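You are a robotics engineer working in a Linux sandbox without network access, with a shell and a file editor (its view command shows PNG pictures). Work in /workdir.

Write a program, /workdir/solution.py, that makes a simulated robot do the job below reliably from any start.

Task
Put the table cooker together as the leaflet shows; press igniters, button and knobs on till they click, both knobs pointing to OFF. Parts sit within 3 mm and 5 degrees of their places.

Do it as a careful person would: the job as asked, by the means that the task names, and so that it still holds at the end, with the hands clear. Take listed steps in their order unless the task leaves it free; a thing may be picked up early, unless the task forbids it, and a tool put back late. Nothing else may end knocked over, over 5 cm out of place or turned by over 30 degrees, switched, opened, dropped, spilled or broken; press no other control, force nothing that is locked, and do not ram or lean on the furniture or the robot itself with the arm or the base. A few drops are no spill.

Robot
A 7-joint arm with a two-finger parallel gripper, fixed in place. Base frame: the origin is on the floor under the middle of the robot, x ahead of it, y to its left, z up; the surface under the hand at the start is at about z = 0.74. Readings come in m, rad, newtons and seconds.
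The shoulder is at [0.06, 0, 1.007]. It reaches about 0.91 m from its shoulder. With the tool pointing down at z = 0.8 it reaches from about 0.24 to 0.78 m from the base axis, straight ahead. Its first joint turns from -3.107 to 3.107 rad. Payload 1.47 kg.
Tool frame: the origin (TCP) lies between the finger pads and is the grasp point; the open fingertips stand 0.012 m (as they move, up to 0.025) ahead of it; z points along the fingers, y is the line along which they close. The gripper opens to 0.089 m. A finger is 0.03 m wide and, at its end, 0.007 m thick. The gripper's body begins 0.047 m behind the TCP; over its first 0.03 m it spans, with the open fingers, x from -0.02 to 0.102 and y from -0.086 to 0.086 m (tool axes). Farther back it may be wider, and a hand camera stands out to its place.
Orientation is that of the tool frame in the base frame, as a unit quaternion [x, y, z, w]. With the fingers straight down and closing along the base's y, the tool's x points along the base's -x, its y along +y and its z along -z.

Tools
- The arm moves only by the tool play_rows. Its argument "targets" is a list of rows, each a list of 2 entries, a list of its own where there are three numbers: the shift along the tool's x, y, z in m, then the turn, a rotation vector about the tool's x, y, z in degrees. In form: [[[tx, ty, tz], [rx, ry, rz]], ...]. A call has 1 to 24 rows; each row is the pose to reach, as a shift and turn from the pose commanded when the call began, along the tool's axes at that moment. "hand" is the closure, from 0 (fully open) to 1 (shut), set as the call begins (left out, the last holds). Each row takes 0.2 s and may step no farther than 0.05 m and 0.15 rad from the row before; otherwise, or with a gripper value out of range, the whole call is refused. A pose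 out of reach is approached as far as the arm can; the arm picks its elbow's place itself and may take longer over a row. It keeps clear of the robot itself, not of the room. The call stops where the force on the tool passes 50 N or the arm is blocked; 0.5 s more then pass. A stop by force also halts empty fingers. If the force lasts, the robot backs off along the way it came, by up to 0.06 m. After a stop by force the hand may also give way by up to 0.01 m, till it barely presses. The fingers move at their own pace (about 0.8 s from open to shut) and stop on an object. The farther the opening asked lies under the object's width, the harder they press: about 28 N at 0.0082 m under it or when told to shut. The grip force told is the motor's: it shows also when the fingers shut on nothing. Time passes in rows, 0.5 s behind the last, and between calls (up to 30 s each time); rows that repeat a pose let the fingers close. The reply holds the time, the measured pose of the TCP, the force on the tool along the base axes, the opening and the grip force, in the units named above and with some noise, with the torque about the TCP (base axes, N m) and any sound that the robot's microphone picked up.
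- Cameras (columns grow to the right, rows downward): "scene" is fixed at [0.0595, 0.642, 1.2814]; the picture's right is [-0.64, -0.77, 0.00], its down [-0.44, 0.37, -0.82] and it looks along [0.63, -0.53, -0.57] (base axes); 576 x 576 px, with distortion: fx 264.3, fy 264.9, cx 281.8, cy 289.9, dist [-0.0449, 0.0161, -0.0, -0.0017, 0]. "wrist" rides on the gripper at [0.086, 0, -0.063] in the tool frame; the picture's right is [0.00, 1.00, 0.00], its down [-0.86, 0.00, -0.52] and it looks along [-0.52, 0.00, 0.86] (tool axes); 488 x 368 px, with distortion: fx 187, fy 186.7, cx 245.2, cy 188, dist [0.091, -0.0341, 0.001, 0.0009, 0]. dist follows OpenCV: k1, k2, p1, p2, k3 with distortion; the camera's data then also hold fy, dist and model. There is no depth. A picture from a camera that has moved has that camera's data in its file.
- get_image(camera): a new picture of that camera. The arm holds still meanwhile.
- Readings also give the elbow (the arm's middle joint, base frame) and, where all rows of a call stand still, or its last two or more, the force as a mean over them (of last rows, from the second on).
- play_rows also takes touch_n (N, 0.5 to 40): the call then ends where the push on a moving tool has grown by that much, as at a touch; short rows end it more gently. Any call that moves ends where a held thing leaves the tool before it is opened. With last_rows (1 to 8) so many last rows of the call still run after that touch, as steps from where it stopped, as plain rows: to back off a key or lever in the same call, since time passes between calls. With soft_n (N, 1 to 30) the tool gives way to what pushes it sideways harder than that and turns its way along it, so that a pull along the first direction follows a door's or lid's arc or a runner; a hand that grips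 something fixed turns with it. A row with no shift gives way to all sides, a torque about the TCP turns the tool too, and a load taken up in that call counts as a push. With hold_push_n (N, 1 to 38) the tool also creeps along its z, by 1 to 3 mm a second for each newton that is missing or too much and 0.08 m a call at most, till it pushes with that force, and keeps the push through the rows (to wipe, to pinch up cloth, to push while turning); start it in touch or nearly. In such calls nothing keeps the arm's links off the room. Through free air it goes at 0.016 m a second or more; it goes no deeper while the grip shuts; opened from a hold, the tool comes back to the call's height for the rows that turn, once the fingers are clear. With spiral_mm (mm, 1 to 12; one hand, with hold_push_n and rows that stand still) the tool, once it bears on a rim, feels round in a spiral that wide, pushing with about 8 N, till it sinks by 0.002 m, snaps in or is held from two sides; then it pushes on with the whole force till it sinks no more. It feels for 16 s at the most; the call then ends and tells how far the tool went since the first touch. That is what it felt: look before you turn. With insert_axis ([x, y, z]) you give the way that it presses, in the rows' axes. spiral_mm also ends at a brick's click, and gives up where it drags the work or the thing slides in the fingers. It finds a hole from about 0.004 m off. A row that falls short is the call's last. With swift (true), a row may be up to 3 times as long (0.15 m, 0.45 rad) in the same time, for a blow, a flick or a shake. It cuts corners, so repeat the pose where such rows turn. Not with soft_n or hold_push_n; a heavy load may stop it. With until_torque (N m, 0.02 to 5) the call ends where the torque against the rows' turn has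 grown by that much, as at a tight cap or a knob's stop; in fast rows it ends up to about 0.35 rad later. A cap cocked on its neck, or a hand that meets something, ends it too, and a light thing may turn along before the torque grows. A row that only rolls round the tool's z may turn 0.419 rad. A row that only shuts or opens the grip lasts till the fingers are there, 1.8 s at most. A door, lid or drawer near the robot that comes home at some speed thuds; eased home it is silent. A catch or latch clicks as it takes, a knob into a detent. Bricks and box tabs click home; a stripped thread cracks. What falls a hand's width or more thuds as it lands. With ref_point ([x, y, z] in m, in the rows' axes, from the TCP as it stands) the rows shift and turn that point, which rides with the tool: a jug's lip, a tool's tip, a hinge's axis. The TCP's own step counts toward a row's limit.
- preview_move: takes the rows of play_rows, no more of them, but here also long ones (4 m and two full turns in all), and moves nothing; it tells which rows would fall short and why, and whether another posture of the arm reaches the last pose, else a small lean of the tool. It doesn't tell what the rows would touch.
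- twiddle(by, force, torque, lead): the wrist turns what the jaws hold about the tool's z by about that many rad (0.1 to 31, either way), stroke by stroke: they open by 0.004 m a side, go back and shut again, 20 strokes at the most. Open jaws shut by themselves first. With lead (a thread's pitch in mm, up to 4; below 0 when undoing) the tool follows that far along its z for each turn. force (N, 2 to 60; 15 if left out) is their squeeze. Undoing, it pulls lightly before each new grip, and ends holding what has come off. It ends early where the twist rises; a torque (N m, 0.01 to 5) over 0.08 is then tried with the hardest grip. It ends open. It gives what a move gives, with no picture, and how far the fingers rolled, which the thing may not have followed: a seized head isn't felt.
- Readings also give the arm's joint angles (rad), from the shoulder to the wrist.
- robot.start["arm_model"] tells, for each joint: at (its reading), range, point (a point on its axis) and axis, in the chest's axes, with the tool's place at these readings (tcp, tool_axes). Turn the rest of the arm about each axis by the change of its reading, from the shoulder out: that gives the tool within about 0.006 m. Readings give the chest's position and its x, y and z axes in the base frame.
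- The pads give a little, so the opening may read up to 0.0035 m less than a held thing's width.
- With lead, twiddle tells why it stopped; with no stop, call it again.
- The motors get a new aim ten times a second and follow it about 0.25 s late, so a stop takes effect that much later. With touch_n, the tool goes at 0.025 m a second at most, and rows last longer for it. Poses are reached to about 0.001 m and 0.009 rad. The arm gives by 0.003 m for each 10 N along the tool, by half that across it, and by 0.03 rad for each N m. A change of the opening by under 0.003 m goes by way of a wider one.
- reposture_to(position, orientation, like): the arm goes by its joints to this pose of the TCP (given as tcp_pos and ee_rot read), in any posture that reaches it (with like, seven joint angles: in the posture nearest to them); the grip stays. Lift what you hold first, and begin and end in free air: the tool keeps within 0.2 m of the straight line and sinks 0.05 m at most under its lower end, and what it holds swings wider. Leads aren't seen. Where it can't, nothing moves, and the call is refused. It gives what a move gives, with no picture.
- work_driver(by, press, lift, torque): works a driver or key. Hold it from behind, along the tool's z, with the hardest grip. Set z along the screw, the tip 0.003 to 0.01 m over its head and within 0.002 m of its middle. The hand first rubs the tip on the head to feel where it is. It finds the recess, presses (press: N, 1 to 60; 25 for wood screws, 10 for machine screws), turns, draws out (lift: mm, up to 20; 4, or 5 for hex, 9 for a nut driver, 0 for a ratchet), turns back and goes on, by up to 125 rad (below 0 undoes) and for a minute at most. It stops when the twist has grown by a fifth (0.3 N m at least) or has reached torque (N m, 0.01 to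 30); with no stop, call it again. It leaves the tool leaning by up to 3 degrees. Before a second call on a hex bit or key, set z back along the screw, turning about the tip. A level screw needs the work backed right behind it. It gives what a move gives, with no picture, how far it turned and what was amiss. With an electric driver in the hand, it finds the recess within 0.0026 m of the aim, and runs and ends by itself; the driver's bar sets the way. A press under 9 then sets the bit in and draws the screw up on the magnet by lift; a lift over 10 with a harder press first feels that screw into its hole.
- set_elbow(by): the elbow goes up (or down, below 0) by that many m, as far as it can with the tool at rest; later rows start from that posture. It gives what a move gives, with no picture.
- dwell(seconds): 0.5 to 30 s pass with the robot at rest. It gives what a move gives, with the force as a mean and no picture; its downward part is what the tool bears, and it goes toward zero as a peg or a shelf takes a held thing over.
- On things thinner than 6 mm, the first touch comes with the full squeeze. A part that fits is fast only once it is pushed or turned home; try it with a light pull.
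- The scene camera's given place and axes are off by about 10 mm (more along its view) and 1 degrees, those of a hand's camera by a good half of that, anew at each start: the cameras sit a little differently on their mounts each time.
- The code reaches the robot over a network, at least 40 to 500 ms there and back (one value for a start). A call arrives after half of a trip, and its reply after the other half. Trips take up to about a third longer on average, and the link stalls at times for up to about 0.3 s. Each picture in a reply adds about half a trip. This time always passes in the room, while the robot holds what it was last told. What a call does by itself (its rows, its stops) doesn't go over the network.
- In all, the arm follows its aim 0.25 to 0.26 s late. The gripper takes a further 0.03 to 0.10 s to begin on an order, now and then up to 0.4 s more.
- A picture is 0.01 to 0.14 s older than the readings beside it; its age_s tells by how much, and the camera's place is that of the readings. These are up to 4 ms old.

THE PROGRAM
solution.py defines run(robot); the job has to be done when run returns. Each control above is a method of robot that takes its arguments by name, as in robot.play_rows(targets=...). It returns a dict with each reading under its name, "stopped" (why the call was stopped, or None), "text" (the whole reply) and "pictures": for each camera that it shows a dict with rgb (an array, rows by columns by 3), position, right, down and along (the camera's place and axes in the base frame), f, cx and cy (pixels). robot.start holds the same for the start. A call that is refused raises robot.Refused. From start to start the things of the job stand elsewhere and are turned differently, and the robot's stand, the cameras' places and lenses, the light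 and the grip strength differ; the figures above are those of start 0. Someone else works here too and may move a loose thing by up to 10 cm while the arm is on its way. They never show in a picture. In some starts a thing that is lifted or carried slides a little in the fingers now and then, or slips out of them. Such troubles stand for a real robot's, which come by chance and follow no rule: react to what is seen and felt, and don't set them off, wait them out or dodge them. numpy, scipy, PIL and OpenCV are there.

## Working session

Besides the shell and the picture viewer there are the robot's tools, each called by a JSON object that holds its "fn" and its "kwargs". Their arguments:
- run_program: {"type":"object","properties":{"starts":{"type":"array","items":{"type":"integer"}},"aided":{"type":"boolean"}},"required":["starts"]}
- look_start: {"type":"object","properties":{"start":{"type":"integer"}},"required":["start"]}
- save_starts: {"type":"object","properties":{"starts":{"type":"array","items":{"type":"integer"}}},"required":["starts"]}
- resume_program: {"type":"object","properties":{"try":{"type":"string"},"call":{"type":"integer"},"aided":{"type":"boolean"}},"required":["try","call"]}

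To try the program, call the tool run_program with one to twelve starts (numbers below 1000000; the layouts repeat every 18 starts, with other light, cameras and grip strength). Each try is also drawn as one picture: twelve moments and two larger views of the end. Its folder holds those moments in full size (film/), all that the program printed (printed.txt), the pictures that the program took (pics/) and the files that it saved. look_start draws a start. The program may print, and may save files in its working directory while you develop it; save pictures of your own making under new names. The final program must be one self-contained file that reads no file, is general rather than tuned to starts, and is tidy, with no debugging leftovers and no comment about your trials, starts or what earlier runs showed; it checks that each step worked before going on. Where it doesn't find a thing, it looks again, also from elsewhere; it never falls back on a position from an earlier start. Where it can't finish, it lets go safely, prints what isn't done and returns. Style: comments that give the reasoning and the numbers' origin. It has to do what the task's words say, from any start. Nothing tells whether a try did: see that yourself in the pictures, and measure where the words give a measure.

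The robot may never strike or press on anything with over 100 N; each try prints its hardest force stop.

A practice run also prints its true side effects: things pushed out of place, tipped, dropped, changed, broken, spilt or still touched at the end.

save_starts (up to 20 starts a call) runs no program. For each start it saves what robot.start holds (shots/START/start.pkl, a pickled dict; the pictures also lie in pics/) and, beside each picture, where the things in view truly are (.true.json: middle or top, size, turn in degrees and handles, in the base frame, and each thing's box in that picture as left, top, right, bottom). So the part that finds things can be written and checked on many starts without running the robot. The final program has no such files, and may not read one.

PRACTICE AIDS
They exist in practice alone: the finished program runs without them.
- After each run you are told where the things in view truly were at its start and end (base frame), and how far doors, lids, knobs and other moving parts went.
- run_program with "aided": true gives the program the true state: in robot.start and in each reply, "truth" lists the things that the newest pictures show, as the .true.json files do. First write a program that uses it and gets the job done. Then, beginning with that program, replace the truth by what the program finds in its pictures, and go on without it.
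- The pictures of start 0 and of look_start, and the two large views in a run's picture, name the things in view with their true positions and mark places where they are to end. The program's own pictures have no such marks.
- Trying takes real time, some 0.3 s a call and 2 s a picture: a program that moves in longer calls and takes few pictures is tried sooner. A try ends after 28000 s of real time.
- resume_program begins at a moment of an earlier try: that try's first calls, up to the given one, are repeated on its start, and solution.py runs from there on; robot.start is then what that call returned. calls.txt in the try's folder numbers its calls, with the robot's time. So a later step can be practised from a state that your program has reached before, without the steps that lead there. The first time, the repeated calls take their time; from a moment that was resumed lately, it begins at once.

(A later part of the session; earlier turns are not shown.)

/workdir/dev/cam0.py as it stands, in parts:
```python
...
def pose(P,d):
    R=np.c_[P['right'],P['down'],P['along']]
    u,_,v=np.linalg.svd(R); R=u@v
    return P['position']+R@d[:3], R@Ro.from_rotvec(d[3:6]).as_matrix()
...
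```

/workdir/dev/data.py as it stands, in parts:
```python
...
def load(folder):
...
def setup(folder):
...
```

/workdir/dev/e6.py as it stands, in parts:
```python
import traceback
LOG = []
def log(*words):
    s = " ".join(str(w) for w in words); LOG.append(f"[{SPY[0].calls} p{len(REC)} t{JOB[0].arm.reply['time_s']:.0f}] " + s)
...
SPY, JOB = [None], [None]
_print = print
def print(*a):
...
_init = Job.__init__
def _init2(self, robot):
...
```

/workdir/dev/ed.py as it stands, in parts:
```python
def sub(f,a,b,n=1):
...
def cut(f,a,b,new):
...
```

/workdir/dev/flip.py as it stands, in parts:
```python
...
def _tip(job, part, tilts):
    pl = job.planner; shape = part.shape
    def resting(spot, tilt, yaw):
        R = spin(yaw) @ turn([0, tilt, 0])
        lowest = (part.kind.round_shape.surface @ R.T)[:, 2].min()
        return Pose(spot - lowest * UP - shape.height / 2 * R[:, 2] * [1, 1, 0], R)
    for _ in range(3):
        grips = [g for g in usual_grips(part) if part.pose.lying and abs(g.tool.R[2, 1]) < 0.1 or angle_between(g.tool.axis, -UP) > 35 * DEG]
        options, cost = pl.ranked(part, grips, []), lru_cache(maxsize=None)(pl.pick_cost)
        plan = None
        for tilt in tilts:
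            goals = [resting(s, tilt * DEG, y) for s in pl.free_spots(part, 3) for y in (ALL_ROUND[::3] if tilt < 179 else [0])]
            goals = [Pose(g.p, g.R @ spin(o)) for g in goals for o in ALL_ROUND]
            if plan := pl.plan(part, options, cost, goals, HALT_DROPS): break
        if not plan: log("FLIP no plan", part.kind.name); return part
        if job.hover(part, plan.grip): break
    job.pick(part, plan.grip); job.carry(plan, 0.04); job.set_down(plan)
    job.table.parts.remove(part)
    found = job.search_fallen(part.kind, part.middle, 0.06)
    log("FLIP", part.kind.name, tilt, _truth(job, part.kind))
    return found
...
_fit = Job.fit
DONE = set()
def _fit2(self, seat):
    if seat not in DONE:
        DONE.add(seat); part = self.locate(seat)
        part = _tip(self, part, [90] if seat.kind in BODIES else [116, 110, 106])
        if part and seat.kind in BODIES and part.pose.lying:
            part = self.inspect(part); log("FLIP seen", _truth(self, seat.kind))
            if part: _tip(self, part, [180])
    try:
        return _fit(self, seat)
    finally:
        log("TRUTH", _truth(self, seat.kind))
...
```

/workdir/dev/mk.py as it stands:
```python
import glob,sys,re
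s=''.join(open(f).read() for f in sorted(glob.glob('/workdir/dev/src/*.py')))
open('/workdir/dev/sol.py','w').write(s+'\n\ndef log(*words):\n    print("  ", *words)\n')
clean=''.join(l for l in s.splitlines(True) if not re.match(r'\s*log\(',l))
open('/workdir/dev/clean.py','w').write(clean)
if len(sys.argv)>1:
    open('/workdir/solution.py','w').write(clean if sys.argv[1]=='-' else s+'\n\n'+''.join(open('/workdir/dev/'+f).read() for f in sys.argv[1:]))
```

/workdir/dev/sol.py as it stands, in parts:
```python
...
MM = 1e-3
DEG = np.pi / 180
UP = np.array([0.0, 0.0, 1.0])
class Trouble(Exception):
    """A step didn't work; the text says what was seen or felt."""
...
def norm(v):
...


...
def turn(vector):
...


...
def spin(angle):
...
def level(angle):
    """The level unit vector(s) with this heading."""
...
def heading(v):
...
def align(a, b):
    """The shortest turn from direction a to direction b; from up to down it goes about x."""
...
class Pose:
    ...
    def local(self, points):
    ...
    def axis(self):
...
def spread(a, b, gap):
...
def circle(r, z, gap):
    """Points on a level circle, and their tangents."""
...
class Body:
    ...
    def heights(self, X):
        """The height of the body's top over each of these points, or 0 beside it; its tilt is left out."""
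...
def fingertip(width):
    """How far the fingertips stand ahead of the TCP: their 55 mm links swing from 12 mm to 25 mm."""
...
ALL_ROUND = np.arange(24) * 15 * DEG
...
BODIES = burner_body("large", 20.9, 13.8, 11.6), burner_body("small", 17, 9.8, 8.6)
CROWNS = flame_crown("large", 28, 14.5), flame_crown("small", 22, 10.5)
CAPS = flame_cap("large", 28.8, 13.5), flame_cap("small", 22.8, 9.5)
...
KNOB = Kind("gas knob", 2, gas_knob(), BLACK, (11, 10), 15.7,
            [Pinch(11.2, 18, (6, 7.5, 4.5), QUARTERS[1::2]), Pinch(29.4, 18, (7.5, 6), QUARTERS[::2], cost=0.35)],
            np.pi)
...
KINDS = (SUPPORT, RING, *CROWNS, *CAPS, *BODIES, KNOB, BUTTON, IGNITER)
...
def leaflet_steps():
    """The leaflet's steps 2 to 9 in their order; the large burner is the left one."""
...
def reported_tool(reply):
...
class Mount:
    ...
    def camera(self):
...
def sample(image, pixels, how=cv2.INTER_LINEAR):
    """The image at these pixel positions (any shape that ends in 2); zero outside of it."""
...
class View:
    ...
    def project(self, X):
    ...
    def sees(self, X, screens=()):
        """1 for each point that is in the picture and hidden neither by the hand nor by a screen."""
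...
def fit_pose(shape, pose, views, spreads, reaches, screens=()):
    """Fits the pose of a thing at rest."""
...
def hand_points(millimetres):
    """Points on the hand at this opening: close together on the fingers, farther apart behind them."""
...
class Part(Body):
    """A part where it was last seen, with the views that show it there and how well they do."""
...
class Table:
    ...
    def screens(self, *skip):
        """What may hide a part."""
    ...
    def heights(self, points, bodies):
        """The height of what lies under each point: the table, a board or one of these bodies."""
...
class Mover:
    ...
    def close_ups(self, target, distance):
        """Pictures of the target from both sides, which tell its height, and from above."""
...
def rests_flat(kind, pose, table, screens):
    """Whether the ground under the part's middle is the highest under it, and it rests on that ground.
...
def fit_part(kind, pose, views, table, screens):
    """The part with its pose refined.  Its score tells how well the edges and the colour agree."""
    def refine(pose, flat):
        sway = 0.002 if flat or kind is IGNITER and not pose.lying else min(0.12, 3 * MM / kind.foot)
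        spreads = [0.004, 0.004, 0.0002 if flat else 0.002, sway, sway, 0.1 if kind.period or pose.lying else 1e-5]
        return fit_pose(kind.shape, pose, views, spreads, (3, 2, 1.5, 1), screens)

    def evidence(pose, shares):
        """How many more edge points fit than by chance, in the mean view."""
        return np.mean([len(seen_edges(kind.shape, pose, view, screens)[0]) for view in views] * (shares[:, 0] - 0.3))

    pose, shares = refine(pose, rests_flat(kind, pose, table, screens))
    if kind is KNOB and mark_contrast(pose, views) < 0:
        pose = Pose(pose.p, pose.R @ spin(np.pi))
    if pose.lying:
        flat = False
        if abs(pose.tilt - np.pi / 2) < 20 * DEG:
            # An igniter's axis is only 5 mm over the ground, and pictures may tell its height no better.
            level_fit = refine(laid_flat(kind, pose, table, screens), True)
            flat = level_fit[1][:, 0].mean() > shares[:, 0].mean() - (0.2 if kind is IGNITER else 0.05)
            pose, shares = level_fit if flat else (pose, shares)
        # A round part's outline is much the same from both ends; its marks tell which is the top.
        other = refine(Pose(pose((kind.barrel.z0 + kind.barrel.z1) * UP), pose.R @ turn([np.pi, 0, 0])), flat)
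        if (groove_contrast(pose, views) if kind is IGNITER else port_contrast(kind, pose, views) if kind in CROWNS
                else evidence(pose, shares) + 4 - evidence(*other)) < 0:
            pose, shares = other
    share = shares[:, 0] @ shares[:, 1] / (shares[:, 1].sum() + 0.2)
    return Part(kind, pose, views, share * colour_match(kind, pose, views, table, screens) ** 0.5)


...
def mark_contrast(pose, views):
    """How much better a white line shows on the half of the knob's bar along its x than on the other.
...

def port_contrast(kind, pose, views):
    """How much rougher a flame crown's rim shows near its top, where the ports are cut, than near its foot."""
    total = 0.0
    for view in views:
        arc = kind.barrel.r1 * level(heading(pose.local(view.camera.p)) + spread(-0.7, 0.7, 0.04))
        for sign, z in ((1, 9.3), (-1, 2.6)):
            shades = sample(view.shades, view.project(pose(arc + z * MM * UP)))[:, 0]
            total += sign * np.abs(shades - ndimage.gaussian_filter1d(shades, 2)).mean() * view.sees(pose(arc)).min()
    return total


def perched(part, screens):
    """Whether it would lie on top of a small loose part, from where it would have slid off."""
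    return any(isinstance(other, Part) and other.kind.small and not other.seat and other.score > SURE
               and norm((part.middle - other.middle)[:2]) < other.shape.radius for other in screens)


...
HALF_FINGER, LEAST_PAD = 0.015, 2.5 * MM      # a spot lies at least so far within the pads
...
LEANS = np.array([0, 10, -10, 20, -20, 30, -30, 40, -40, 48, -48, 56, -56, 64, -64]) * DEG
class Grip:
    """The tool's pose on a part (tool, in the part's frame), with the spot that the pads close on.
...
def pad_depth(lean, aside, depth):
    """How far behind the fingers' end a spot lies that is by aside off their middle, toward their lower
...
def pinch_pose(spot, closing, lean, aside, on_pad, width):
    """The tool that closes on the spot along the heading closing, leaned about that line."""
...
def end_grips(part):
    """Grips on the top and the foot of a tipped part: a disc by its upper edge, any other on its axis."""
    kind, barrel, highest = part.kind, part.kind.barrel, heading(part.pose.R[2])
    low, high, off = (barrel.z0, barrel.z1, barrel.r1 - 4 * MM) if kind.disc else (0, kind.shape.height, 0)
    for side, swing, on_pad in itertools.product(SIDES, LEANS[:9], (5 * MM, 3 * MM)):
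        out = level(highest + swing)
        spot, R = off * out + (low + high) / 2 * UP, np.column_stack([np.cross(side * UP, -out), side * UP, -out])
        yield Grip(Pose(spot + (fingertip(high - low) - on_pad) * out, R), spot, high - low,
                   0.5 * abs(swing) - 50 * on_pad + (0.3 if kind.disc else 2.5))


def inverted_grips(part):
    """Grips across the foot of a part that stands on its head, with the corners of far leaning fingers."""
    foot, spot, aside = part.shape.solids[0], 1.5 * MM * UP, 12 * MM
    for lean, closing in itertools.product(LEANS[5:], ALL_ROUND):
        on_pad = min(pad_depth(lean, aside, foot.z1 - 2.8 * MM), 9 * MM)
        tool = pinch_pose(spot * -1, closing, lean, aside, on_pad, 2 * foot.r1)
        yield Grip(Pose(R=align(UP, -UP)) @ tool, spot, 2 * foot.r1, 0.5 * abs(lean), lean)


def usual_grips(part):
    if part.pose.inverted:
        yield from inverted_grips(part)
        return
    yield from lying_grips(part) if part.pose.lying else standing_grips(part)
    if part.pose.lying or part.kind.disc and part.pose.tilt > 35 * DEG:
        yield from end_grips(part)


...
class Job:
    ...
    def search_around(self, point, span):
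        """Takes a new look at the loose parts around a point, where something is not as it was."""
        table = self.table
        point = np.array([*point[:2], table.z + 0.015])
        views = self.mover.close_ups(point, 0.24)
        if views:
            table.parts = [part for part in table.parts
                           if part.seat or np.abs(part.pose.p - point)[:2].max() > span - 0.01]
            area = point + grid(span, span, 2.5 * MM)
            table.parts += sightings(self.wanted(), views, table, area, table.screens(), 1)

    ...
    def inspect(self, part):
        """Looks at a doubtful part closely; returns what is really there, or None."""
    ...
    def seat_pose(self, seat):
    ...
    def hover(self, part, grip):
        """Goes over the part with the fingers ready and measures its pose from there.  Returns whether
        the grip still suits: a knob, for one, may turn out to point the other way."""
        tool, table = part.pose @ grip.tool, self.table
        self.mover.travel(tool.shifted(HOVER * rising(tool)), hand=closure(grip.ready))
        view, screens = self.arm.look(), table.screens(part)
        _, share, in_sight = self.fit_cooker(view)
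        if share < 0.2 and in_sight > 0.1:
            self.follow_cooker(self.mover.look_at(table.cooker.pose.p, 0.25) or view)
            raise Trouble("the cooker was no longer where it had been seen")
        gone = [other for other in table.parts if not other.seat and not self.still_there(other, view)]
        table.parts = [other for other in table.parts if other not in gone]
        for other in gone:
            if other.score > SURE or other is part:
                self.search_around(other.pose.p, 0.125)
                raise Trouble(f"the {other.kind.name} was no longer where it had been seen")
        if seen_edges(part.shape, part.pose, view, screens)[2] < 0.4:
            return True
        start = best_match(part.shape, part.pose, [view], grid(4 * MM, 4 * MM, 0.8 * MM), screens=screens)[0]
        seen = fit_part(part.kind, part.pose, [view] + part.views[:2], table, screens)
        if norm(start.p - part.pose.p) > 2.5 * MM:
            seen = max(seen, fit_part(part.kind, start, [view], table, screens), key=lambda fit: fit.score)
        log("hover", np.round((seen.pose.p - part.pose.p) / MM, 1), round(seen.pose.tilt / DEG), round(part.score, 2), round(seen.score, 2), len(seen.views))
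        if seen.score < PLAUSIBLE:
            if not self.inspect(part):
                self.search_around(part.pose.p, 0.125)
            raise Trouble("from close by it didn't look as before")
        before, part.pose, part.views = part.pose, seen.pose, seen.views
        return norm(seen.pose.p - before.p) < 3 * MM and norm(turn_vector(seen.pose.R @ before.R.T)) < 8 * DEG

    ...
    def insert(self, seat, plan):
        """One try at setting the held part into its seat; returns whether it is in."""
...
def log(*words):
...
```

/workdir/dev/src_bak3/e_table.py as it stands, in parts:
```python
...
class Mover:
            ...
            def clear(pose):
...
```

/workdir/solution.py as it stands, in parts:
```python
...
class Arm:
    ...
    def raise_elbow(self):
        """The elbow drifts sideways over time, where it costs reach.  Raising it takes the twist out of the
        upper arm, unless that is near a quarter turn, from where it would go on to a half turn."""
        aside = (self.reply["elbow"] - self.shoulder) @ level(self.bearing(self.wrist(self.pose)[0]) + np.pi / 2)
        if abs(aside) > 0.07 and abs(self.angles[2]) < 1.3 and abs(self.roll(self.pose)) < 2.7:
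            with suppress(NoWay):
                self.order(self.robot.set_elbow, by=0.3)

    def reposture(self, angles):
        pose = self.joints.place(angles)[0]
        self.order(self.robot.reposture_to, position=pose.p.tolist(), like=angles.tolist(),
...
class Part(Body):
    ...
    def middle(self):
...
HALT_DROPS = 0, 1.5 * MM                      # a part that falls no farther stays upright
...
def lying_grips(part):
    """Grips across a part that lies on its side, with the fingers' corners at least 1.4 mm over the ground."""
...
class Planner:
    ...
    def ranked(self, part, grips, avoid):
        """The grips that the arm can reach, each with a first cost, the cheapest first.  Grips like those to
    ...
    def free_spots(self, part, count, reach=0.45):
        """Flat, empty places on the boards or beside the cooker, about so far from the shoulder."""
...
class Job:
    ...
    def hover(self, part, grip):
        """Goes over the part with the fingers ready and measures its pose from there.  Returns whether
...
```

```bash
cd /workdir/runs; for s in 158 141 134; do echo == $s; grep -E "FLIP|TRUTH|fallen|halt|direct|!!|heard|stop:" 030_start$s/log.txt | sed -e 's/np.float64//g' -e 's/ burner//; s/ flame//' -e 's/roll.*//' -e 's/^\[[0-9]* \(p[0-9]*\) t[0-9]*\]/\1/' | cut -c1-120; done
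```

```text
== 158
p16 stop: stopped in row 7: the held thing left the tool; the commanded pose is now the measured one
!! large body: it slipped out of the fingers
p19 fallen [([0.759, 0.438, 0.753], 180, -120, (0.67)), ([0.634, 0.352, 0.762], 83, 179, (0.39))]
p22 fallen [([0.759, 0.438, 0.753], 180, -114, (0.69))]
p22 large body halt R 0.88 tilt 180 lean 48 42 
p22 TRUTH [([0.758, 0.438, 0.753], 180, -106.0)]
!! large body: there is no clear way for the arm
p22 large body halt R 0.88 tilt 180 lean 40 50 
p24 TRUTH [([0.321, 0.413, 0.769], 90, 150.0)]
p27 fallen [([0.322, 0.413, 0.768], 90, 60, (0.58))]
p27 large body halt R 0.51 tilt 90 lean 30 60 
p29 TRUTH [([0.318, 0.413, 0.761], 0, 179.0)]
p32 fallen [([0.318, 0.413, 0.761], 0, 38, (0.62))]
p32 large body direct R 0.52 tilt 0 lean 0 0 
p35 TRUTH [([0.47, 0.219, 0.799], 0, 144.0)]
p35 FLIP no plan small body
p35 small body direct R 0.71 tilt 0 lean 0 0 
p38 TRUTH [([0.47, 0.05, 0.799], 0, -90.0)]
!! large crown: there is no clear way for the arm
p38 large crown direct R 0.84 tilt 0 lean 30 30 
p41 TRUTH [([0.471, 0.218, 0.814], 0, 85.0)]
p46 fallen [([0.301, 0.433, 0.753], 0, -112, (0.73))]
p46 FLIP small crown 106 [([0.3, 0.433, 0.754], 180, -66.0)]
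p46 small crown direct R 0.53 tilt 0 lean 0 0 
p49 TRUTH [([0.47, 0.049, 0.814], 180, -126.0)]
p50 stop: stopped in row 3: the held thing left the tool; the commanded pose is now the measured one
!! large cap: it slipped out of the fingers
p53 fallen [([0.347, 0.373, 0.753], 0, 84, (0.83)), ([0.489, 0.317, 0.767], 74, -89, (0.45)), ([0.41, 0.31, 0.772], 105,
p53 large cap direct R 0.51 tilt 0 lean 0 0 
p56 TRUTH [([0.471, 0.219, 0.82], 0, 102.0)]
!! small cap: there is no clear way for the arm
p63 fallen [([0.379, 0.412, 0.753], 0, 40, (0.76))]
p63 small cap direct R 0.56 tilt 0 lean 0 0 
p64 stop: stopped in row 8: the held thing left the tool; the commanded pose is now the measured one
p64 TRUTH [([0.395, 0.327, 0.754], 0, 33.0)]
!! small cap: it slipped out of the fingers
p67 fallen [([0.395, 0.327, 0.761], 33, 74, (0.5))]
p73 fallen [([0.395, 0.327, 0.753], 2, -12, (0.69))]
p73 small cap direct R 0.51 tilt 2 lean 2 0 
p83 fallen [([0.461, 0.049, 0.821], 10, -174, (0.57))]
p83 TRUTH [([0.462, 0.049, 0.823], 15, -56.0)]
!! small cap: it doesn't sit in its place
p83 small cap direct R 0.46 tilt 10 lean 10 0 
p87 TRUTH [([0.47, 0.049, 0.851], 3, 5.0)]
!! small cap: it didn't go into its place
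p96 fallen [([0.462, 0.048, 0.816], 16, -173, (0.66))]
!! The small crown is no longer in its place.
p96 small crown direct R 0.47 tilt 16 lean 16 0 
p99 TRUTH [([0.469, 0.05, 0.814], 180, -123.0)]
!! GAVE UP small cap 5 attempts at the small flame cap have failed
!! The cooker is assembled.
== 141
p20 fallen [([0.498, -0.266, 0.768], 90, 136, (0.65))]
p20 FLIP large body 90 [([0.498, -0.266, 0.768], 90, 46.0)]
p23 fallen [([0.499, -0.266, 0.768], 90, 136, (0.72))]
p23 FLIP seen [([0.498, -0.266, 0.768], 90, 46.0)]
p28 fallen [([0.497, -0.265, 0.76], 180, -107, (0.76))]
p28 FLIP large body 180 [([0.497, -0.265, 0.761], 180, 45.0)]
p31 fallen [([0.497, -0.265, 0.76], 180, 51, (0.77))]
p31 large body halt R 0.56 tilt 180 lean 30 60 
p33 TRUTH [([0.499, -0.263, 0.768], 90, 61.0)]
p36 fallen [([0.499, -0.264, 0.768], 90, -30, (0.65))]
p36 large body halt R 0.55 tilt 90 lean 30 60 
p38 TRUTH [([0.5, -0.266, 0.761], 0, 75.0)]
p41 fallen [([0.5, -0.266, 0.76], 0, -69, (0.79))]
p41 large body direct R 0.57 tilt 0 lean 0 0 
p44 TRUTH [([0.47, 0.119, 0.799], 0, 120.0)]
p44 FLIP no plan small body
p44 small body direct R 0.64 tilt 0 lean 0 0 
p47 TRUTH [([0.47, -0.05, 0.799], 0, 16.0)]
!! large crown: there is no clear way for the arm
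p47 large crown direct R 0.78 tilt 0 lean 10 10 
p50 TRUTH [([0.47, 0.118, 0.814], 0, -119.0)]
p55 fallen [([0.497, -0.203, 0.769], 90, -4, (0.57)), ([0.443, -0.162, 0.768], 79, 89, (0.28))]
p55 FLIP small crown 106 [([0.496, -0.203, 0.769], 90, -93.0)]
p58 fallen [([0.497, -0.203, 0.769], 90, -4, (0.58))]
p58 small crown halt R 0.53 tilt 90 lean 30 60 
p60 TRUTH [([0.399, 0.177, 0.806], 0, -75.0)]
p63 fallen [([0.399, 0.177, 0.805], 0, -166, (0.59))]
p63 small crown direct R 0.44 tilt 0 lean 0 0 
p66 TRUTH [([0.469, -0.051, 0.814], 0, -105.0)]
p71 fallen [([0.399, 0.295, 0.753], 180, 9, (0.83)), ([0.437, 0.215, 0.766], 77, -90, (0.61))]
p71 FLIP large cap 106 [([0.399, 0.295, 0.754], 180, -149.0)]
p74 fallen [([0.399, 0.296, 0.754], 179, -67, (0.82))]
p74 large cap halt R 0.5 tilt 179 lean 31 60 
p76 TRUTH [([0.497, 0.313, 0.777], 90, 121.0)]
p79 fallen [([0.469, 0.301, 0.752], 0, -32, (0.52))]
p79 large cap direct R 0.56 tilt 0 lean 0 0 
p82 TRUTH [([0.47, 0.119, 0.82], 0, 16.0)]
!! small cap: there is no clear way for the arm
p82 small cap direct R 0.47 tilt 0 lean 0 0 
p85 TRUTH [([0.47, -0.05, 0.82], 0, -61.0)]
!! The cooker is assembled.
== 134
p20 fallen [([0.318, 0.412, 0.769], 90, 135, (0.62)), ([0.258, 0.372, 0.761], 90, 0, (0.38))]
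p20 FLIP large body 90 [([0.318, 0.412, 0.769], 90, 45.0)]
p23 fallen [([0.318, 0.412, 0.769], 90, 135, (0.64))]
p23 FLIP seen [([0.318, 0.412, 0.769], 90, 45.0)]
p28 fallen [([0.317, 0.413, 0.761], 180, -100, (0.73)), ([0.26, 0.355, 0.759], 99, -1, (0.43)), ([0.257, 0.451, 0.761], 
p28 FLIP large body 180 [([0.317, 0.413, 0.761], 180, 29.0)]
p31 fallen [([0.317, 0.413, 0.761], 180, -62, (0.67))]
p31 large body halt R 0.52 tilt 180 lean 64 26 
p33 TRUTH [([0.318, 0.414, 0.768], 90, -30.0)]
p36 fallen [([0.318, 0.415, 0.769], 90, -121, (0.64))]
p36 large body halt R 0.54 tilt 90 lean 48 42 
p38 TRUTH [([0.398, 0.278, 0.813], 0, -135.0)]
p41 fallen [([0.398, 0.278, 0.813], 0, 37, (0.74))]
p41 large body direct R 0.49 tilt 0 lean 0 0 
p44 TRUTH [([0.47, 0.219, 0.799], 0, -150.0)]
p44 FLIP no plan small body
p44 small body direct R 0.54 tilt 0 lean 0 0 
p47 TRUTH [([0.469, 0.049, 0.799], 0, 46.0)]
p48 stop: stopped in row 11: the held thing left the tool; the commanded pose is now the measured one
!! large crown: it slipped out of the fingers
p51 fallen [([0.457, 0.385, 0.754], 0, -149, (0.61))]
p51 large crown direct R 0.6 tilt 0 lean 0 0 
p54 TRUTH [([0.471, 0.219, 0.814], 0, -76.0)]
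p59 fallen [([0.317, 0.409, 0.77], 90, 133, (0.57))]
p59 FLIP small crown 106 [([0.317, 0.409, 0.769], 90, 42.0)]
p62 fallen [([0.317, 0.409, 0.769], 90, 133, (0.58))]
p62 small crown halt R 0.52 tilt 90 lean 30 60 
p64 TRUTH [([0.318, 0.415, 0.754], 0, -75.0)]
p67 fallen [([0.318, 0.415, 0.754], 0, -121, (0.62))]
p67 small crown direct R 0.52 tilt 0 lean 0 0 
p70 TRUTH [([0.47, 0.049, 0.814], 0, -135.0)]
p75 fallen [([0.294, 0.431, 0.747], 1, 47, (0.83))]
p75 FLIP large cap 106 [([0.294, 0.431, 0.754], 180, -168.0)]
p75 TRUTH [([0.294, 0.431, 0.754], 180, -168.0)]
!! GAVE UP large cap there is no room to grip the large flame cap
p80 fallen [([0.317, 0.374, 0.754], 179, 4, (0.76)), ([0.396, 0.306, 0.763], 93, 90, (0.43))]
p80 FLIP small cap 106 [([0.317, 0.374, 0.754], 180, 129.0)]
p83 fallen [([0.317, 0.374, 0.755], 179, 35, (0.78))]
p83 small cap halt R 0.49 tilt 179 lean 49 42 
p85 TRUTH [([0.34, 0.354, 0.771], 90, -120.0)]
p88 fallen [([0.34, 0.354, 0.771], 90, -30, (0.55))]
p88 small cap halt R 0.49 tilt 90 lean 0 34 
p92 TRUTH [([0.34, 0.354, 0.771], 90, -119.0)]
!! small cap: the fingers closed to 6 mm instead of 3 mm
p92 TRUTH [([0.34, 0.354, 0.771], 90, -119.0)]
!! GAVE UP small cap not seen
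!! The cooker is assembled.
```

```bash
cd /workdir/runs; grep -E -A8 "p31.*halt" 030_start141/log.txt | cut -c1-170; grep -E -A5 "p88.*halt" 030_start134/log.txt | cut -c1-170; grep -h " 3.4 \[" 0*/log.txt | grep grip | head; for s in 152; do echo == $s; grep -E "FLIP|TRUTH|fallen|halt|direct|!!|heard|stop:" 030_start$s/log.txt | sed -e 's/np.float64//g' -e 's/ burner//; s/ flame//' -e 's/roll.*//' -e 's/^\[[0-9]* \(p[0-9]*\) t[0-9]*\]/\1/' | cut -c1-90; done
```

```text
[96 p31 t186] large burner body halt R 0.56 tilt 180 lean 30 60 roll -0.0 -0.1 [ 0.487 -0.259  0.768]
[98 p32 t204] hover [-0.   0.5 -0. ] 180 0.77 0.74 3
[107 p32 t214] grip 40.3 41.8 [ 0.2 -0.4  0.1] [-0.3, 0.8, 0.3]
[111 p33 t220] in hand [0.74 0.58] [-1.  -0.1 -0. ] [-0.1 -0.2  0.1] 1.0
[114 p33 t227] set down 0.7 0.0015
[117 p33 t230] TRUTH [([0.499, -0.263, 0.768], 90, 61.0)]
[124 p36 t242] fallen [([0.499, -0.264, 0.768], 90, -30, np.float64(0.65))]
[124 p36 t242] large burner body halt R 0.55 tilt 90 lean 30 60 roll -0.0 -0.1 [ 0.498 -0.266  0.747]
[126 p37 t248] hover [-0.  -0.   0.1] 90 0.65 0.69 3
[405 p88 t826] small flame cap halt R 0.49 tilt 90 lean 0 34 roll -0.2 -0.0 [0.334 0.356 0.763]
[407 p89 t833] hover [ 0.3 -0.2  0.1] 90 0.55 0.51 3
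[415 p89 t844] grip 6.0 3.4 [-0.1  0.1  0.2] [0.0, -0.3, -0.5]
[424 p92 t858] TRUTH [([0.34, 0.354, 0.771], 90, -119.0)]
!! small flame cap: the fingers closed to 6 mm instead of 3 mm
[424 p92 t858] TRUTH [([0.34, 0.354, 0.771], 90, -119.0)]
[415 p89 t844] grip 6.0 3.4 [-0.1  0.1  0.2] [0.0, -0.3, -0.5]
== 152
p20 fallen [([0.318, 0.414, 0.768], 90, 135, (0.59)), ([0.257, 0.376, 0.761], 90, -1, (0.3
p20 FLIP large body 90 [([0.318, 0.415, 0.769], 90, 45.0)]
p23 fallen [([0.318, 0.414, 0.769], 90, 134, (0.6))]
p23 FLIP seen [([0.318, 0.415, 0.769], 90, 45.0)]
p28 fallen [([0.32, 0.415, 0.761], 180, -97, (0.74))]
p28 FLIP large body 180 [([0.319, 0.416, 0.761], 180, 28.0)]
p31 fallen [([0.319, 0.415, 0.761], 180, -85, (0.68))]
p31 large body halt R 0.52 tilt 180 lean 30 60 
p33 TRUTH [([0.318, 0.413, 0.769], 90, -30.0)]
p36 fallen [([0.318, 0.413, 0.769], 90, 60, (0.63))]
p36 large body halt R 0.51 tilt 90 lean 30 60 
p38 TRUTH [([0.318, 0.414, 0.761], 0, -84.0)]
p41 fallen [([0.318, 0.413, 0.761], 0, -13, (0.73))]
p41 large body direct R 0.52 tilt 0 lean 0 0 
p44 TRUTH [([0.47, 0.219, 0.799], 0, -110.0)]
p44 FLIP no plan small body
p44 small body direct R 0.54 tilt 0 lean 0 0 
p47 TRUTH [([0.47, 0.05, 0.799], 0, 48.0)]
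p52 fallen [([0.297, 0.434, 0.753], 0, 18, (0.77))]
p52 FLIP large crown 106 [([0.298, 0.434, 0.754], 180, 14.0)]
p52 large crown direct R 0.53 tilt 0 lean 0 0 
p55 TRUTH [([0.471, 0.219, 0.814], 180, -16.0)]
p60 fallen [([0.301, 0.428, 0.754], 0, 112, (0.7))]
p60 FLIP small crown 106 [([0.301, 0.429, 0.754], 180, 94.0)]
p60 small crown direct R 0.52 tilt 0 lean 0 0 
p63 TRUTH [([0.47, 0.048, 0.814], 180, 37.0)]
p68 fallen [([0.295, 0.434, 0.747], 1, 49, (0.84))]
p68 FLIP large cap 106 [([0.295, 0.434, 0.754], 180, -169.0)]
p68 TRUTH [([0.295, 0.434, 0.754], 180, -169.0)]
!! GAVE UP large cap there is no room to grip the large flame cap
p73 fallen [([0.32, 0.37, 0.754], 180, -9, (0.75)), ([0.4, 0.309, 0.764], 86, -91, (0.45))
p73 FLIP small cap 106 [([0.32, 0.37, 0.754], 180, 129.0)]
p76 fallen [([0.32, 0.37, 0.754], 179, 17, (0.77))]
p76 small cap halt R 0.49 tilt 179 lean 39 50 
p78 TRUTH [([0.458, -0.184, 0.771], 90, 60.0)]
p81 fallen [([0.457, -0.184, 0.771], 90, -30, (0.54))]
p81 small cap halt R 0.49 tilt 90 lean 30 60 
p83 TRUTH [([0.4, 0.287, 0.806], 0, 143.0)]
p86 fallen [([0.4, 0.286, 0.805], 1, 67, (0.85))]
p86 small cap direct R 0.49 tilt 1 lean 1 0 
p89 TRUTH [([0.471, 0.049, 0.82], 0, 98.0)]
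!! The cooker is assembled.
```

```bash
cd /workdir/dev; export OMP_NUM_THREADS=1 OPENBLAS_NUM_THREADS=1
cat > /tmp/d2.py <<'EOF'
from data import *
np.set_printoptions(precision=1,suppress=True)
part=Part(BODIES[0],Pose([0,0,0.027],align(UP,-UP)))
for g in list(inverted_grips(part))[::24][:4]:
    t=part.pose@g.tool; P=t(hand_points(round(g.width/MM)))
    print(round(g.family/DEG),'spot in tool',g.part(g.spot)/MM,'tip',fingertip(g.width)/MM,'lowest',P[:,2].min()/MM,'x',t.R[:,0],'z',t.axis)
d=pickle.load(open('/workdir/runs/030_start141/rec.pkl','rb'))
for s in d['states']:
    if s[0] in (107,114):
        t=reported_tool(s[4]); P=t(hand_points(round(s[4]['width']/MM))); print(s[0],t.p/MM,t.R[:,0],t.axis,P[:,2].min()/MM,s[4]['stopped'])
EOF
PYTHONPATH=.:$PYTHONPATH timeout 570 python3 /tmp/d2.py
```

```text
30 spot in tool [12.  -0.  14.7] tip 23.697206631257828 lowest 16.22623828004207 x [ 0.   0.9 -0.5] z [-0.  -0.5 -0.9]
-30 spot in tool [-12.   -0.   14.7] tip 23.697206631257828 lowest 16.223862475618997 x [0.  0.9 0.5] z [ 0.   0.5 -0.9]
40 spot in tool [12.  -0.  14.7] tip 23.697206631257828 lowest 13.557152353320497 x [ 0.   0.8 -0.6] z [-0.  -0.6 -0.8]
-40 spot in tool [-12.   -0.   14.7] tip 23.697206631257828 lowest 16.692108912600464 x [0.  0.8 0.6] z [ 0.   0.6 -0.8]
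107 [ 504.  -267.9  784.8] [ 0.7 -0.4 -0.5] [-0.4  0.2 -0.9] 756.4646207467113 None
114 [ 476.8 -254.7  775.9] [ 0.4 -0.3  0.9] [ 0.8 -0.4 -0.5] 748.151765637282 stopped in row 18: the force on the tool changed by as much as was asked; the commanded pose now lies on the row's line, as far along as the tool got
```

```bash
cd /workdir/dev; export OMP_NUM_THREADS=1 OPENBLAS_NUM_THREADS=1
cat > /tmp/d3.py <<'EOF'
from data import *
cases={158:[(CROWNS[1],(0.301,0.433,0.754),[43,44,45,46],'inv'),(CROWNS[1],(0.47,0.049,0.814),[48,93,94,95],'inv')],
       141:[(CROWNS[1],(0.399,0.177,0.805),[60,61,62,63],'up')],
       134:[(CROWNS[0],(0.457,0.385,0.754),[48,49,50,51],'up'),(CROWNS[1],(0.318,0.415,0.754),[64,65,66,67],'up')],
       152:[(CROWNS[0],(0.297,0.434,0.754),[49,50,51,52],'inv'),(CROWNS[1],(0.301,0.428,0.754),[57,58,59,60],'inv')]}
rows=[]
for s,cs in cases.items():
    d,mount,W,table,T=setup(f'/workdir/runs/030_start{s}')
    for kind,mid,idx,tag in cs:
        views=[W[i] for i in idx]; pose=Pose(np.array(mid)-0.006*UP)
        if idx[1]==93: continue
        part=fit_part(kind,pose,views,table,table.screens())
        print(s,kind.name,tag,round(part.score,2),[round(float(port_contrast(kind,part.pose,[v])),3) for v in views])
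        row=[]
        for v in views:
            c=v.project(part.middle).round().astype(int); h=int(0.04*187/norm(v.camera.p-part.middle))
            im=cv2.copyMakeBorder(v.rgb,80,80,80,80,0)[c[1]+80-h:c[1]+80+h,c[0]+80-h:c[0]+80+h]
            row.append(cv2.resize(im,(170,170),interpolation=cv2.INTER_CUBIC))
        cv2.putText(row[0],tag,(3,14),0,0.5,(255,0,0),1); rows.append(np.hstack(row))
cv2.imwrite('/tmp/o.png',np.vstack([np.hstack(rows[i:i+2]) for i in range(0,6,2)])[...,::-1])
EOF
PYTHONPATH=.:$PYTHONPATH timeout 570 python3 /tmp/d3.py
```

```text
158 small flame crown inv 0.73 [-0.012, 0.004, -0.008, -0.02]
141 small flame crown up 0.6 [0.008, 0.004, 0.06, 0.03]
134 large flame crown up 0.59 [0.015, 0.008, 0.02, 0.038]
134 small flame crown up 0.6 [0.033, 0.008, 0.029, 0.02]
152 large flame crown inv 0.76 [-0.01, 0.001, -0.015, -0.039]
152 small flame crown inv 0.73 [-0.002, -0.003, -0.006, -0.028]
```

View /tmp/o.png

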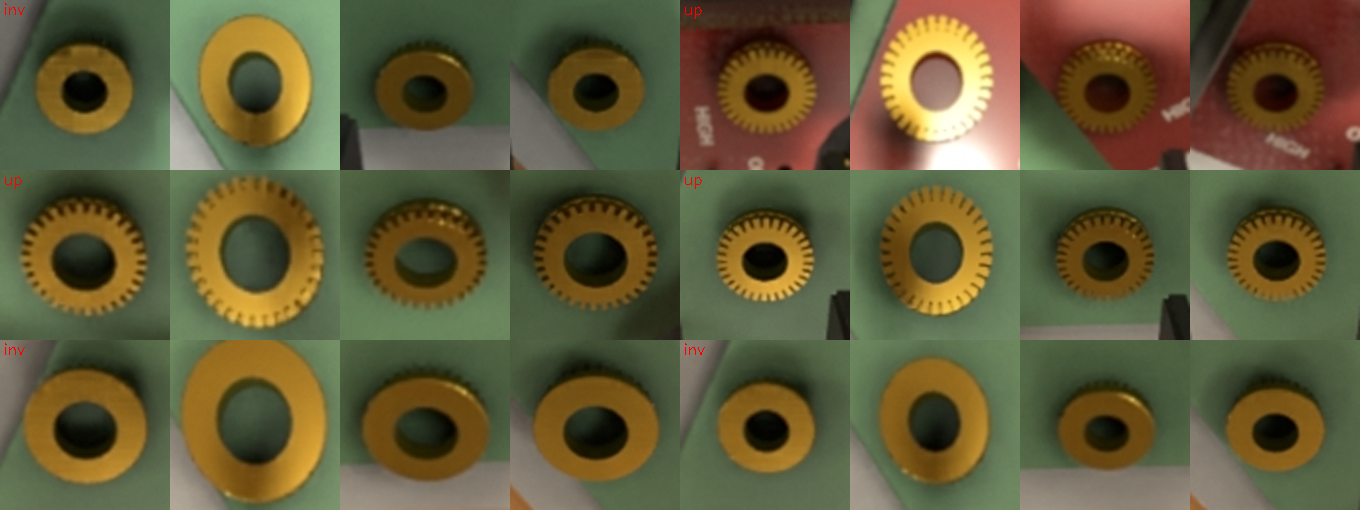

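```bash
cd /workdir/dev; export OMP_NUM_THREADS=1 OPENBLAS_NUM_THREADS=1
cat > /tmp/d4.py <<'EOF'
from data import *
import re,sys
def rough(kind,pose,v,r):
    ring=pose(circle(r,kind.shape.height,MM)[0]); sh=sample(v.shades,v.project(ring))[:,0]
    return np.median(np.abs(sh-ndimage.gaussian_filter1d(sh,2))[v.sees(ring)>0])
def show(kind,pose,v): return f"{norm(v.camera.p-pose.p):.2f}:{rough(kind,pose,v,kind.barrel.r1-2*MM)*1000:.0f}/{rough(kind,pose,v,kind.barrel.r0+3.5*MM)*1000:.0f}"
cases={158:[(CROWNS[1],(0.301,0.433,0.754),[43,44,45,46],'inv')],
       141:[(CROWNS[1],(0.399,0.177,0.805),[60,61,62,63],'up')],
       152:[(CROWNS[0],(0.297,0.434,0.754),[49,50,51,52],'inv'),(CROWNS[1],(0.301,0.428,0.754),[57,58,59,60],'inv')]}
for s,cs in cases.items():
    d,mount,W,table,T=setup(f'/workdir/runs/030_start{s}')
    for kind,mid,idx,tag in cs:
        views=[W[i] for i in idx]; pose=Pose(np.array(mid)-0.006*UP)
        part=fit_part(kind,pose,views,table,table.screens())
        print(s,kind.name[:5],tag,*[show(kind,part.pose,v) for v in views])
for f in sorted(glob.glob('/workdir/runs/0[12]*/rec.pkl'))[::-1][:26]:
    f=f[:-8]
    if not os.path.exists(f+'/log.txt'): continue
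    L=open(f+'/log.txt').read().splitlines()
    try: d,mount,first,W,cooker,T=load(f)
    except Exception as e: continue
    out=[]; kind=None
    for l in L:
        if ' direct ' in l: kind=next((k for k in CROWNS if k.name in l),None)
        elif kind and '] seated' in l:
            i=int(re.search(r' p(\d+) ',l).group(1))-1; seat=[s for s in leaflet_steps() if s.kind is kind][0]
            pose,sh=fit_pose(kind.shape,cooker@seat.pose,[W[i]],[.002,.002,.0002,.002,.002,1e-5],(3,2,1))
            out.append(show(kind,pose,W[i])); kind=None
    print(f[-12:],round(mount.slack,2),*out,flush=True)
EOF
PYTHONPATH=.:$PYTHONPATH timeout 570 python3 /tmp/d4.py 2>&1 | grep -v '^  '
```

```text
158 small inv 0.20:10/6 0.21:4/4 0.22:5/3 0.18:7/4
141 small up 0.18:57/3 0.17:63/1 0.18:42/3 0.18:43/4
152 large inv 0.20:6/4 0.22:3/3 0.23:3/2 0.16:3/2
152 small inv 0.20:5/3 0.21:5/4 0.22:4/2 0.16:4/3
029_start152 0.85 0.16:248/4 0.17:101/4
028_start148 0.75 0.17:242/7 0.17:138/5
028_start147 0.99 0.16:170/6 0.16:90/4
028_start146 0.79 0.18:64/5 0.16:116/8
028_start142 0.75 0.15:325/4 0.15:194/3
028_start141 1.1 0.19:83/5 0.17:42/4
027_start140 0.75 0.19:119/7 0.18:127/4
027_start134 0.75 0.18:248/4 0.18:128/4
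027_start133 0.75 0.18:332/5 0.18:186/4
026_start131 0.75 0.17:227/4 0.17:135/5
/020_start89 1.1
/020_start87 0.75
/020_start84 0.75
/016_start47 0.84
/013_start32 0.75
/013_start31 0.75
/013_start24 0.75
s/012_start8 0.75 0.17:289/4 0.17:139/3
s/012_start6 1.1
s/012_start5 0.75 0.18:250/4 0.18:118/5
/012_start17 0.96 0.15:227/3 0.16:78/4
/012_start16 0.78 0.18:220/5 0.18:100/5
/012_start15 0.77 0.18:183/6 0.17:94/3
/012_start13 0.8 0.18:245/2 0.18:93/4
```

```bash
cd /workdir/dev; export OMP_NUM_THREADS=1 OPENBLAS_NUM_THREADS=1
cat > /tmp/p1.py <<'EOF'
from ed import *
cut('h_grips.py','def inverted_grips(part):','def usual_grips','''def inverted_grips(part):
    """Grips across the foot of a part that stands on its head; they lean far enough to lay it on its side."""
    foot, spot, over = part.shape.solids[0], 1.5 * MM * UP, Pose(R=align(UP, -UP))
    for lean, aside, closing in itertools.product(LEANS[5:], np.array([-8, -4, 0, 4, 8, 12]) * MM, ALL_ROUND):
        on_pad = min(pad_depth(lean, aside, foot.z1 - 2.8 * MM), 6 * MM)
        if on_pad >= LEAST_PAD:
            tool = over @ pinch_pose(over(spot), closing, lean, aside, on_pad, 2 * foot.r1)
            yield Grip(tool, spot, 2 * foot.r1, 0.5 * abs(lean) + 20 * abs(aside), (lean, aside))


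''')
sub('h_grips.py','''    """Grips on the top and the foot of a tipped part: a disc by its upper edge, any other on its axis."""
    kind, barrel, highest = part.kind, part.kind.barrel, heading(part.pose.R[2])
    low, high, off = (barrel.z0, barrel.z1, barrel.r1 - 4 * MM) if kind.disc else (0, kind.shape.height, 0)
''','''    """Grips on the top and the foot of a tipped part: a disc by its upper edge, any other on its axis."""
    kind, barrel, highest = part.kind, part.kind.barrel, heading(part.pose.R[2])
    low, high, off = (barrel.z0, barrel.z1, barrel.r1 - 4 * MM) if kind.disc else (0, kind.shape.height, 0)
    high = max(high, low + 6 * MM)  # between the pads a cap is this thick, more than its rim looks
''')
sub('g_parts.py','''    pose, shares = refine(pose, rests_flat(kind, pose, table, screens))
    if kind is KNOB and mark_contrast(pose, views) < 0:
        pose = Pose(pose.p, pose.R @ spin(np.pi))
''','''    def end_for_end(pose):
        return Pose(pose((kind.barrel.z0 + kind.barrel.z1) * UP), pose.R @ turn([np.pi, 0, 0]))

    pose, shares = refine(pose, rests_flat(kind, pose, table, screens))
    if kind is KNOB and mark_contrast(pose, views) < 0:
        pose = Pose(pose.p, pose.R @ spin(np.pi))
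''')
sub('g_parts.py','''        other = refine(Pose(pose((kind.barrel.z0 + kind.barrel.z1) * UP), pose.R @ turn([np.pi, 0, 0])), flat)
''','''        other = refine(end_for_end(pose), flat)
''')
sub('g_parts.py','''            pose, shares = other
''','''            pose, shares = other
    elif kind.disc and other_face_up(kind, pose, views, table, screens):
        pose = end_for_end(pose)
''')
cut('g_parts.py','def port_contrast(','def perched(','''def roughness(line, view):
    """How far the brightness at each of a line of points, about 1 mm apart, is from that of its neighbours."""
    shades = sample(view.shades, view.project(line))[:, 0]
    return np.abs(shades - ndimage.gaussian_filter1d(shades, 2))


def port_contrast(kind, pose, views):
    """How much rougher a flame crown's rim shows near its top, where the ports are cut, than near its foot."""
    total = 0.0
    for view in views:
        arc = kind.barrel.r1 * level(heading(pose.local(view.camera.p)) + spread(-0.7, 0.7, 0.04))
        for sign, z in ((1, 9.3), (-1, 2.6)):
            total += sign * roughness(pose(arc + z * MM * UP), view).mean() * view.sees(pose(arc)).min()
    return total


def other_face_up(kind, pose, views, table, screens):
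    """Whether a flat disc lies the other way up than this pose has it, which its outline doesn't tell."""
    if kind in CAPS:  # its spigot can't be in the ground
        return pose.tilt < 8 * DEG and pose.p[2] < table.heights(pose.p[None], [table.cooker])[0] - 3.5 * MM
    # From within 0.21 m, the ports make a crown's top ten times as rough near its rim as near its bore.
    z = 0 if pose.inverted else kind.shape.height
    rim, bore = (pose(circle(r, z, MM)[0]) for r in (kind.barrel.r1 - 2 * MM, kind.barrel.r0 + 3.5 * MM))
    excess = [np.median(roughness(rim, view)) - 3.5 * np.median(roughness(bore, view)) for view in views
              if norm(view.camera.p - pose.p) < 0.21 and view.sees(rim, screens).mean() > 0.8]
    return bool(excess) and (sum(excess) > 0) == pose.inverted


''')
sub('i_job.py','''            if not self.inspect(part):
                self.search_around(part.pose.p, 0.125)
            raise Trouble("from close by''','''            if not self.inspect(part):
                self.search_around(part.pose.p, 0.125)
            raise Trouble("from close by''')
sub('i_job.py','''        """Takes a new look at the loose parts around a point, where something is not as it was."""
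        table = self.table
        point = np.array([*point[:2], table.z + 0.015])
        views = self.mover.close_ups(point, 0.24)
        if views:
''','''        """Takes a new look at the loose parts around a point, where something is not as it was."""
        table = self.table
        point = np.array([*point[:2], table.z + 0.015])
        views = self.mover.close_ups(point, 0.24)
        if views:
''')
EOF
PYTHONPATH=.:$PYTHONPATH python3 /tmp/p1.py
python3 - <<'EOF'
import sys; sys.path.insert(0,'/workdir/dev')
import os; os.system('cd /workdir/dev; python3 mk.py')
from sol import *
print([(k.name,k.small,k.disc) for k in KINDS])
EOF
cat > res.py <<'EOF'
_find = Job.find_cooker
def _find2(self):
    self.robot.start = dict(self.robot.start, pictures={**self.robot.get_image(camera="scene")["pictures"], **self.robot.get_image(camera="wrist")["pictures"]})
    views = _find(self)
    for seat in self.seats[:FILLED]:
        seat.part = Part(seat.kind, self.seat_pose(seat)); seat.part.seat = seat; self.table.parts.append(seat.part)
    self.seats = self.seats[:FILLED + 1]
    return views
Job.find_cooker = _find2
FILLED = 5
_init3 = Job.__init__
def _init4(self, robot):
    robot.start = dict(robot.start, pictures=robot.get_image(camera="wrist")["pictures"])
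    _print(sorted(robot.start))
    _init3(self, robot)
Job.__init__ = _init4
EOF
grep -n "resume" -r /workdir/dev/*.py | head -3; ls /workdir/runs | grep -v start | head; python3 mk.py rec.py e6.py res.py
```

```text
[('pan support', False, False), ('drip ring', False, False), ('large flame crown', True, True), ('small flame crown', True, True), ('large flame cap', True, True), ('small flame cap', True, True), ('large burner body', True, False), ('small burner body', True, False), ('gas knob', True, False), ('spark button', True, False), ('igniter', True, False)]
```

{"fn": "resume_program", "kwargs": {"try": "029_start158", "call": 179, "aided": true}}

```text
start 158: the program ran to its end; ended at 422 s after 25 calls; force stops 0; side effects: none; picture: runs/031_start158/film.png
truly, at the start (base frame, m): table cooker middle [0.455, 0.134, 0.774], turned -90.0 degrees; drip ring middle [0.54, 0.499, 0.754], turned -90.0 degrees; large burner body middle [0.683, 0.392, 0.753], turned -27.0 degrees; large flame crown middle [0.663, 0.516, 0.746], turned 71.0 degrees; large flame cap middle [0.49, 0.363, 0.754], turned -25.0 degrees; pan support middle [0.31, 0.582, 0.765], turned -153.0 degrees; drip ring middle [0.62, -0.28, 0.753], turned 95.0 degrees; small burner body middle [0.689, -0.171, 0.753], turned -105.0 degrees; small flame crown middle [0.369, -0.173, 0.754], turned 36.0 degrees; small flame cap middle [0.57, -0.122, 0.754], turned 28.0 degrees; pan support middle [0.392, -0.297, 0.769], turned -83.0 degrees; igniter middle [0.28, 0.11, 0.75], turned 112.0 degrees; gas knob middle [0.571, 0.39, 0.759], turned 64.0 degrees; igniter middle [0.258, -0.193, 0.75], turned 143.0 degrees; gas knob middle [0.275, -0.041, 0.756], turned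 -12.0 degrees; spark button middle [0.325, -0.089, 0.755], turned 14.0 degrees
truly, at the end (base frame, m): table cooker middle [0.455, 0.134, 0.774], turned -90.0 degrees; drip ring middle [0.469, 0.22, 0.795], turned -104.0 degrees; large burner body middle [0.482, 0.225, 0.809], turned -30.0 degrees; large flame crown middle [0.663, 0.516, 0.746], turned 71.0 degrees; large flame cap middle [0.49, 0.363, 0.754], turned -25.0 degrees; pan support middle [0.31, 0.582, 0.765], turned -153.0 degrees; drip ring middle [0.469, 0.05, 0.795], turned 126.0 degrees; small burner body middle [0.689, -0.171, 0.753], turned -105.0 degrees; small flame crown middle [0.369, -0.173, 0.754], turned 36.0 degrees; small flame cap middle [0.57, -0.122, 0.754], turned 28.0 degrees; pan support middle [0.392, -0.297, 0.769], turned -83.0 degrees; igniter middle [0.451, 0.223, 0.798], turned 104.0 degrees; gas knob middle [0.571, 0.39, 0.759], turned 64.0 degrees; gas knob middle [0.275, -0.041, 0.756], turned -12.0 degrees; spark button middle [0.325, -0.089, 0.755], turned 14.0 degrees
['arm_model', 'chest axes', 'chest position', 'ee_rot', 'elbow', 'finger_force', 'ft_force', 'joint angles', 'moment', 'pictures', 'stopped', 'taken', 'tcp_pos', 'text', 'time_s', 'truth', 'width']
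The cooker is not to be made out; looking again.
The cooker is not to be made out; looking again.
The cooker is not to be made out; looking again.
The cooker is not to be made out; looking again.
Stopping: the cooker is not to be found
Not done: left igniter, right igniter, left drip ring, right drip ring, large burner body, small burner body, large flame crown, small flame crown, large flame cap, small flame cap, left pan support, right pan support, left gas knob, right gas knob, spark button.
calls 25 time 422.1 33 cpu 3
```

```bash
cd /workdir/dev; export OMP_NUM_THREADS=1 OPENBLAS_NUM_THREADS=1
python3 - <<'EOF'
s=open('flip.py').read()
a=s.index("        grips = [g for g in usual_grips"); b=s.index("        if not plan: log")
s=s[:a]+'''        if part.pose.lying: grips = list(lying_grips(part))
        else:
            grips = []; pinch = part.kind.pinches[0]; deep = max(pinch.depths) + (6 * MM if part.kind in BODIES else 0)
            for lean, aside, closing in itertools.product(LEANS[5:], np.array([-8, -4, 0, 4, 8, 12]) * MM, ALL_ROUND):
                on_pad = min(pad_depth(lean, aside, deep), 6 * MM)
                if on_pad >= LEAST_PAD: grips.append(Grip(pinch_pose(pinch.spot, closing, lean, aside, on_pad, pinch.width), pinch.spot, pinch.width, 0.5 * abs(lean) + 20 * abs(aside), (lean, aside)))
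        options, cost = pl.ranked(part, grips, TRIED), lru_cache(maxsize=None)(pl.pick_cost)
        plan = None
        own = np.array([*part.middle[:2], job.table.heights(part.middle[None], [])[0]])
        for tilt, spots in itertools.product(tilts, ([own], pl.free_spots(part, 3))):
            goals = [resting(s, tilt * DEG, y) for s in spots for y in (ALL_ROUND[::3] if tilt < 179 else [0])]
            goals = [Pose(g.p, g.R @ spin(o)) for g in goals for o in ALL_ROUND]
            if plan := pl.plan(part, options, cost, goals, HALT_DROPS): break
        if plan: TRIED.append(part.pose @ plan.grip.tool)
'''+s[b:]
s=s.replace('''        if job.hover(part, plan.grip): break
''','''        with suppress(NoWay):
            if job.hover(part, plan.grip): break
    else: return part
    TRIED.clear()
''').replace("DONE = set()","DONE, TRIED = set(), []").replace("[116, 110, 106]","[110, 106]")
s=s.replace("if seat not in DONE:","if seat not in DONE and seat.kind is not BODIES[0]:")
open('flip.py','w').write(s)
EOF
python3 mk.py rec.py e6.py flip.py; python3 -c "import ast;ast.parse(open('/workdir/solution.py').read())"
```

```text
(no output)
```

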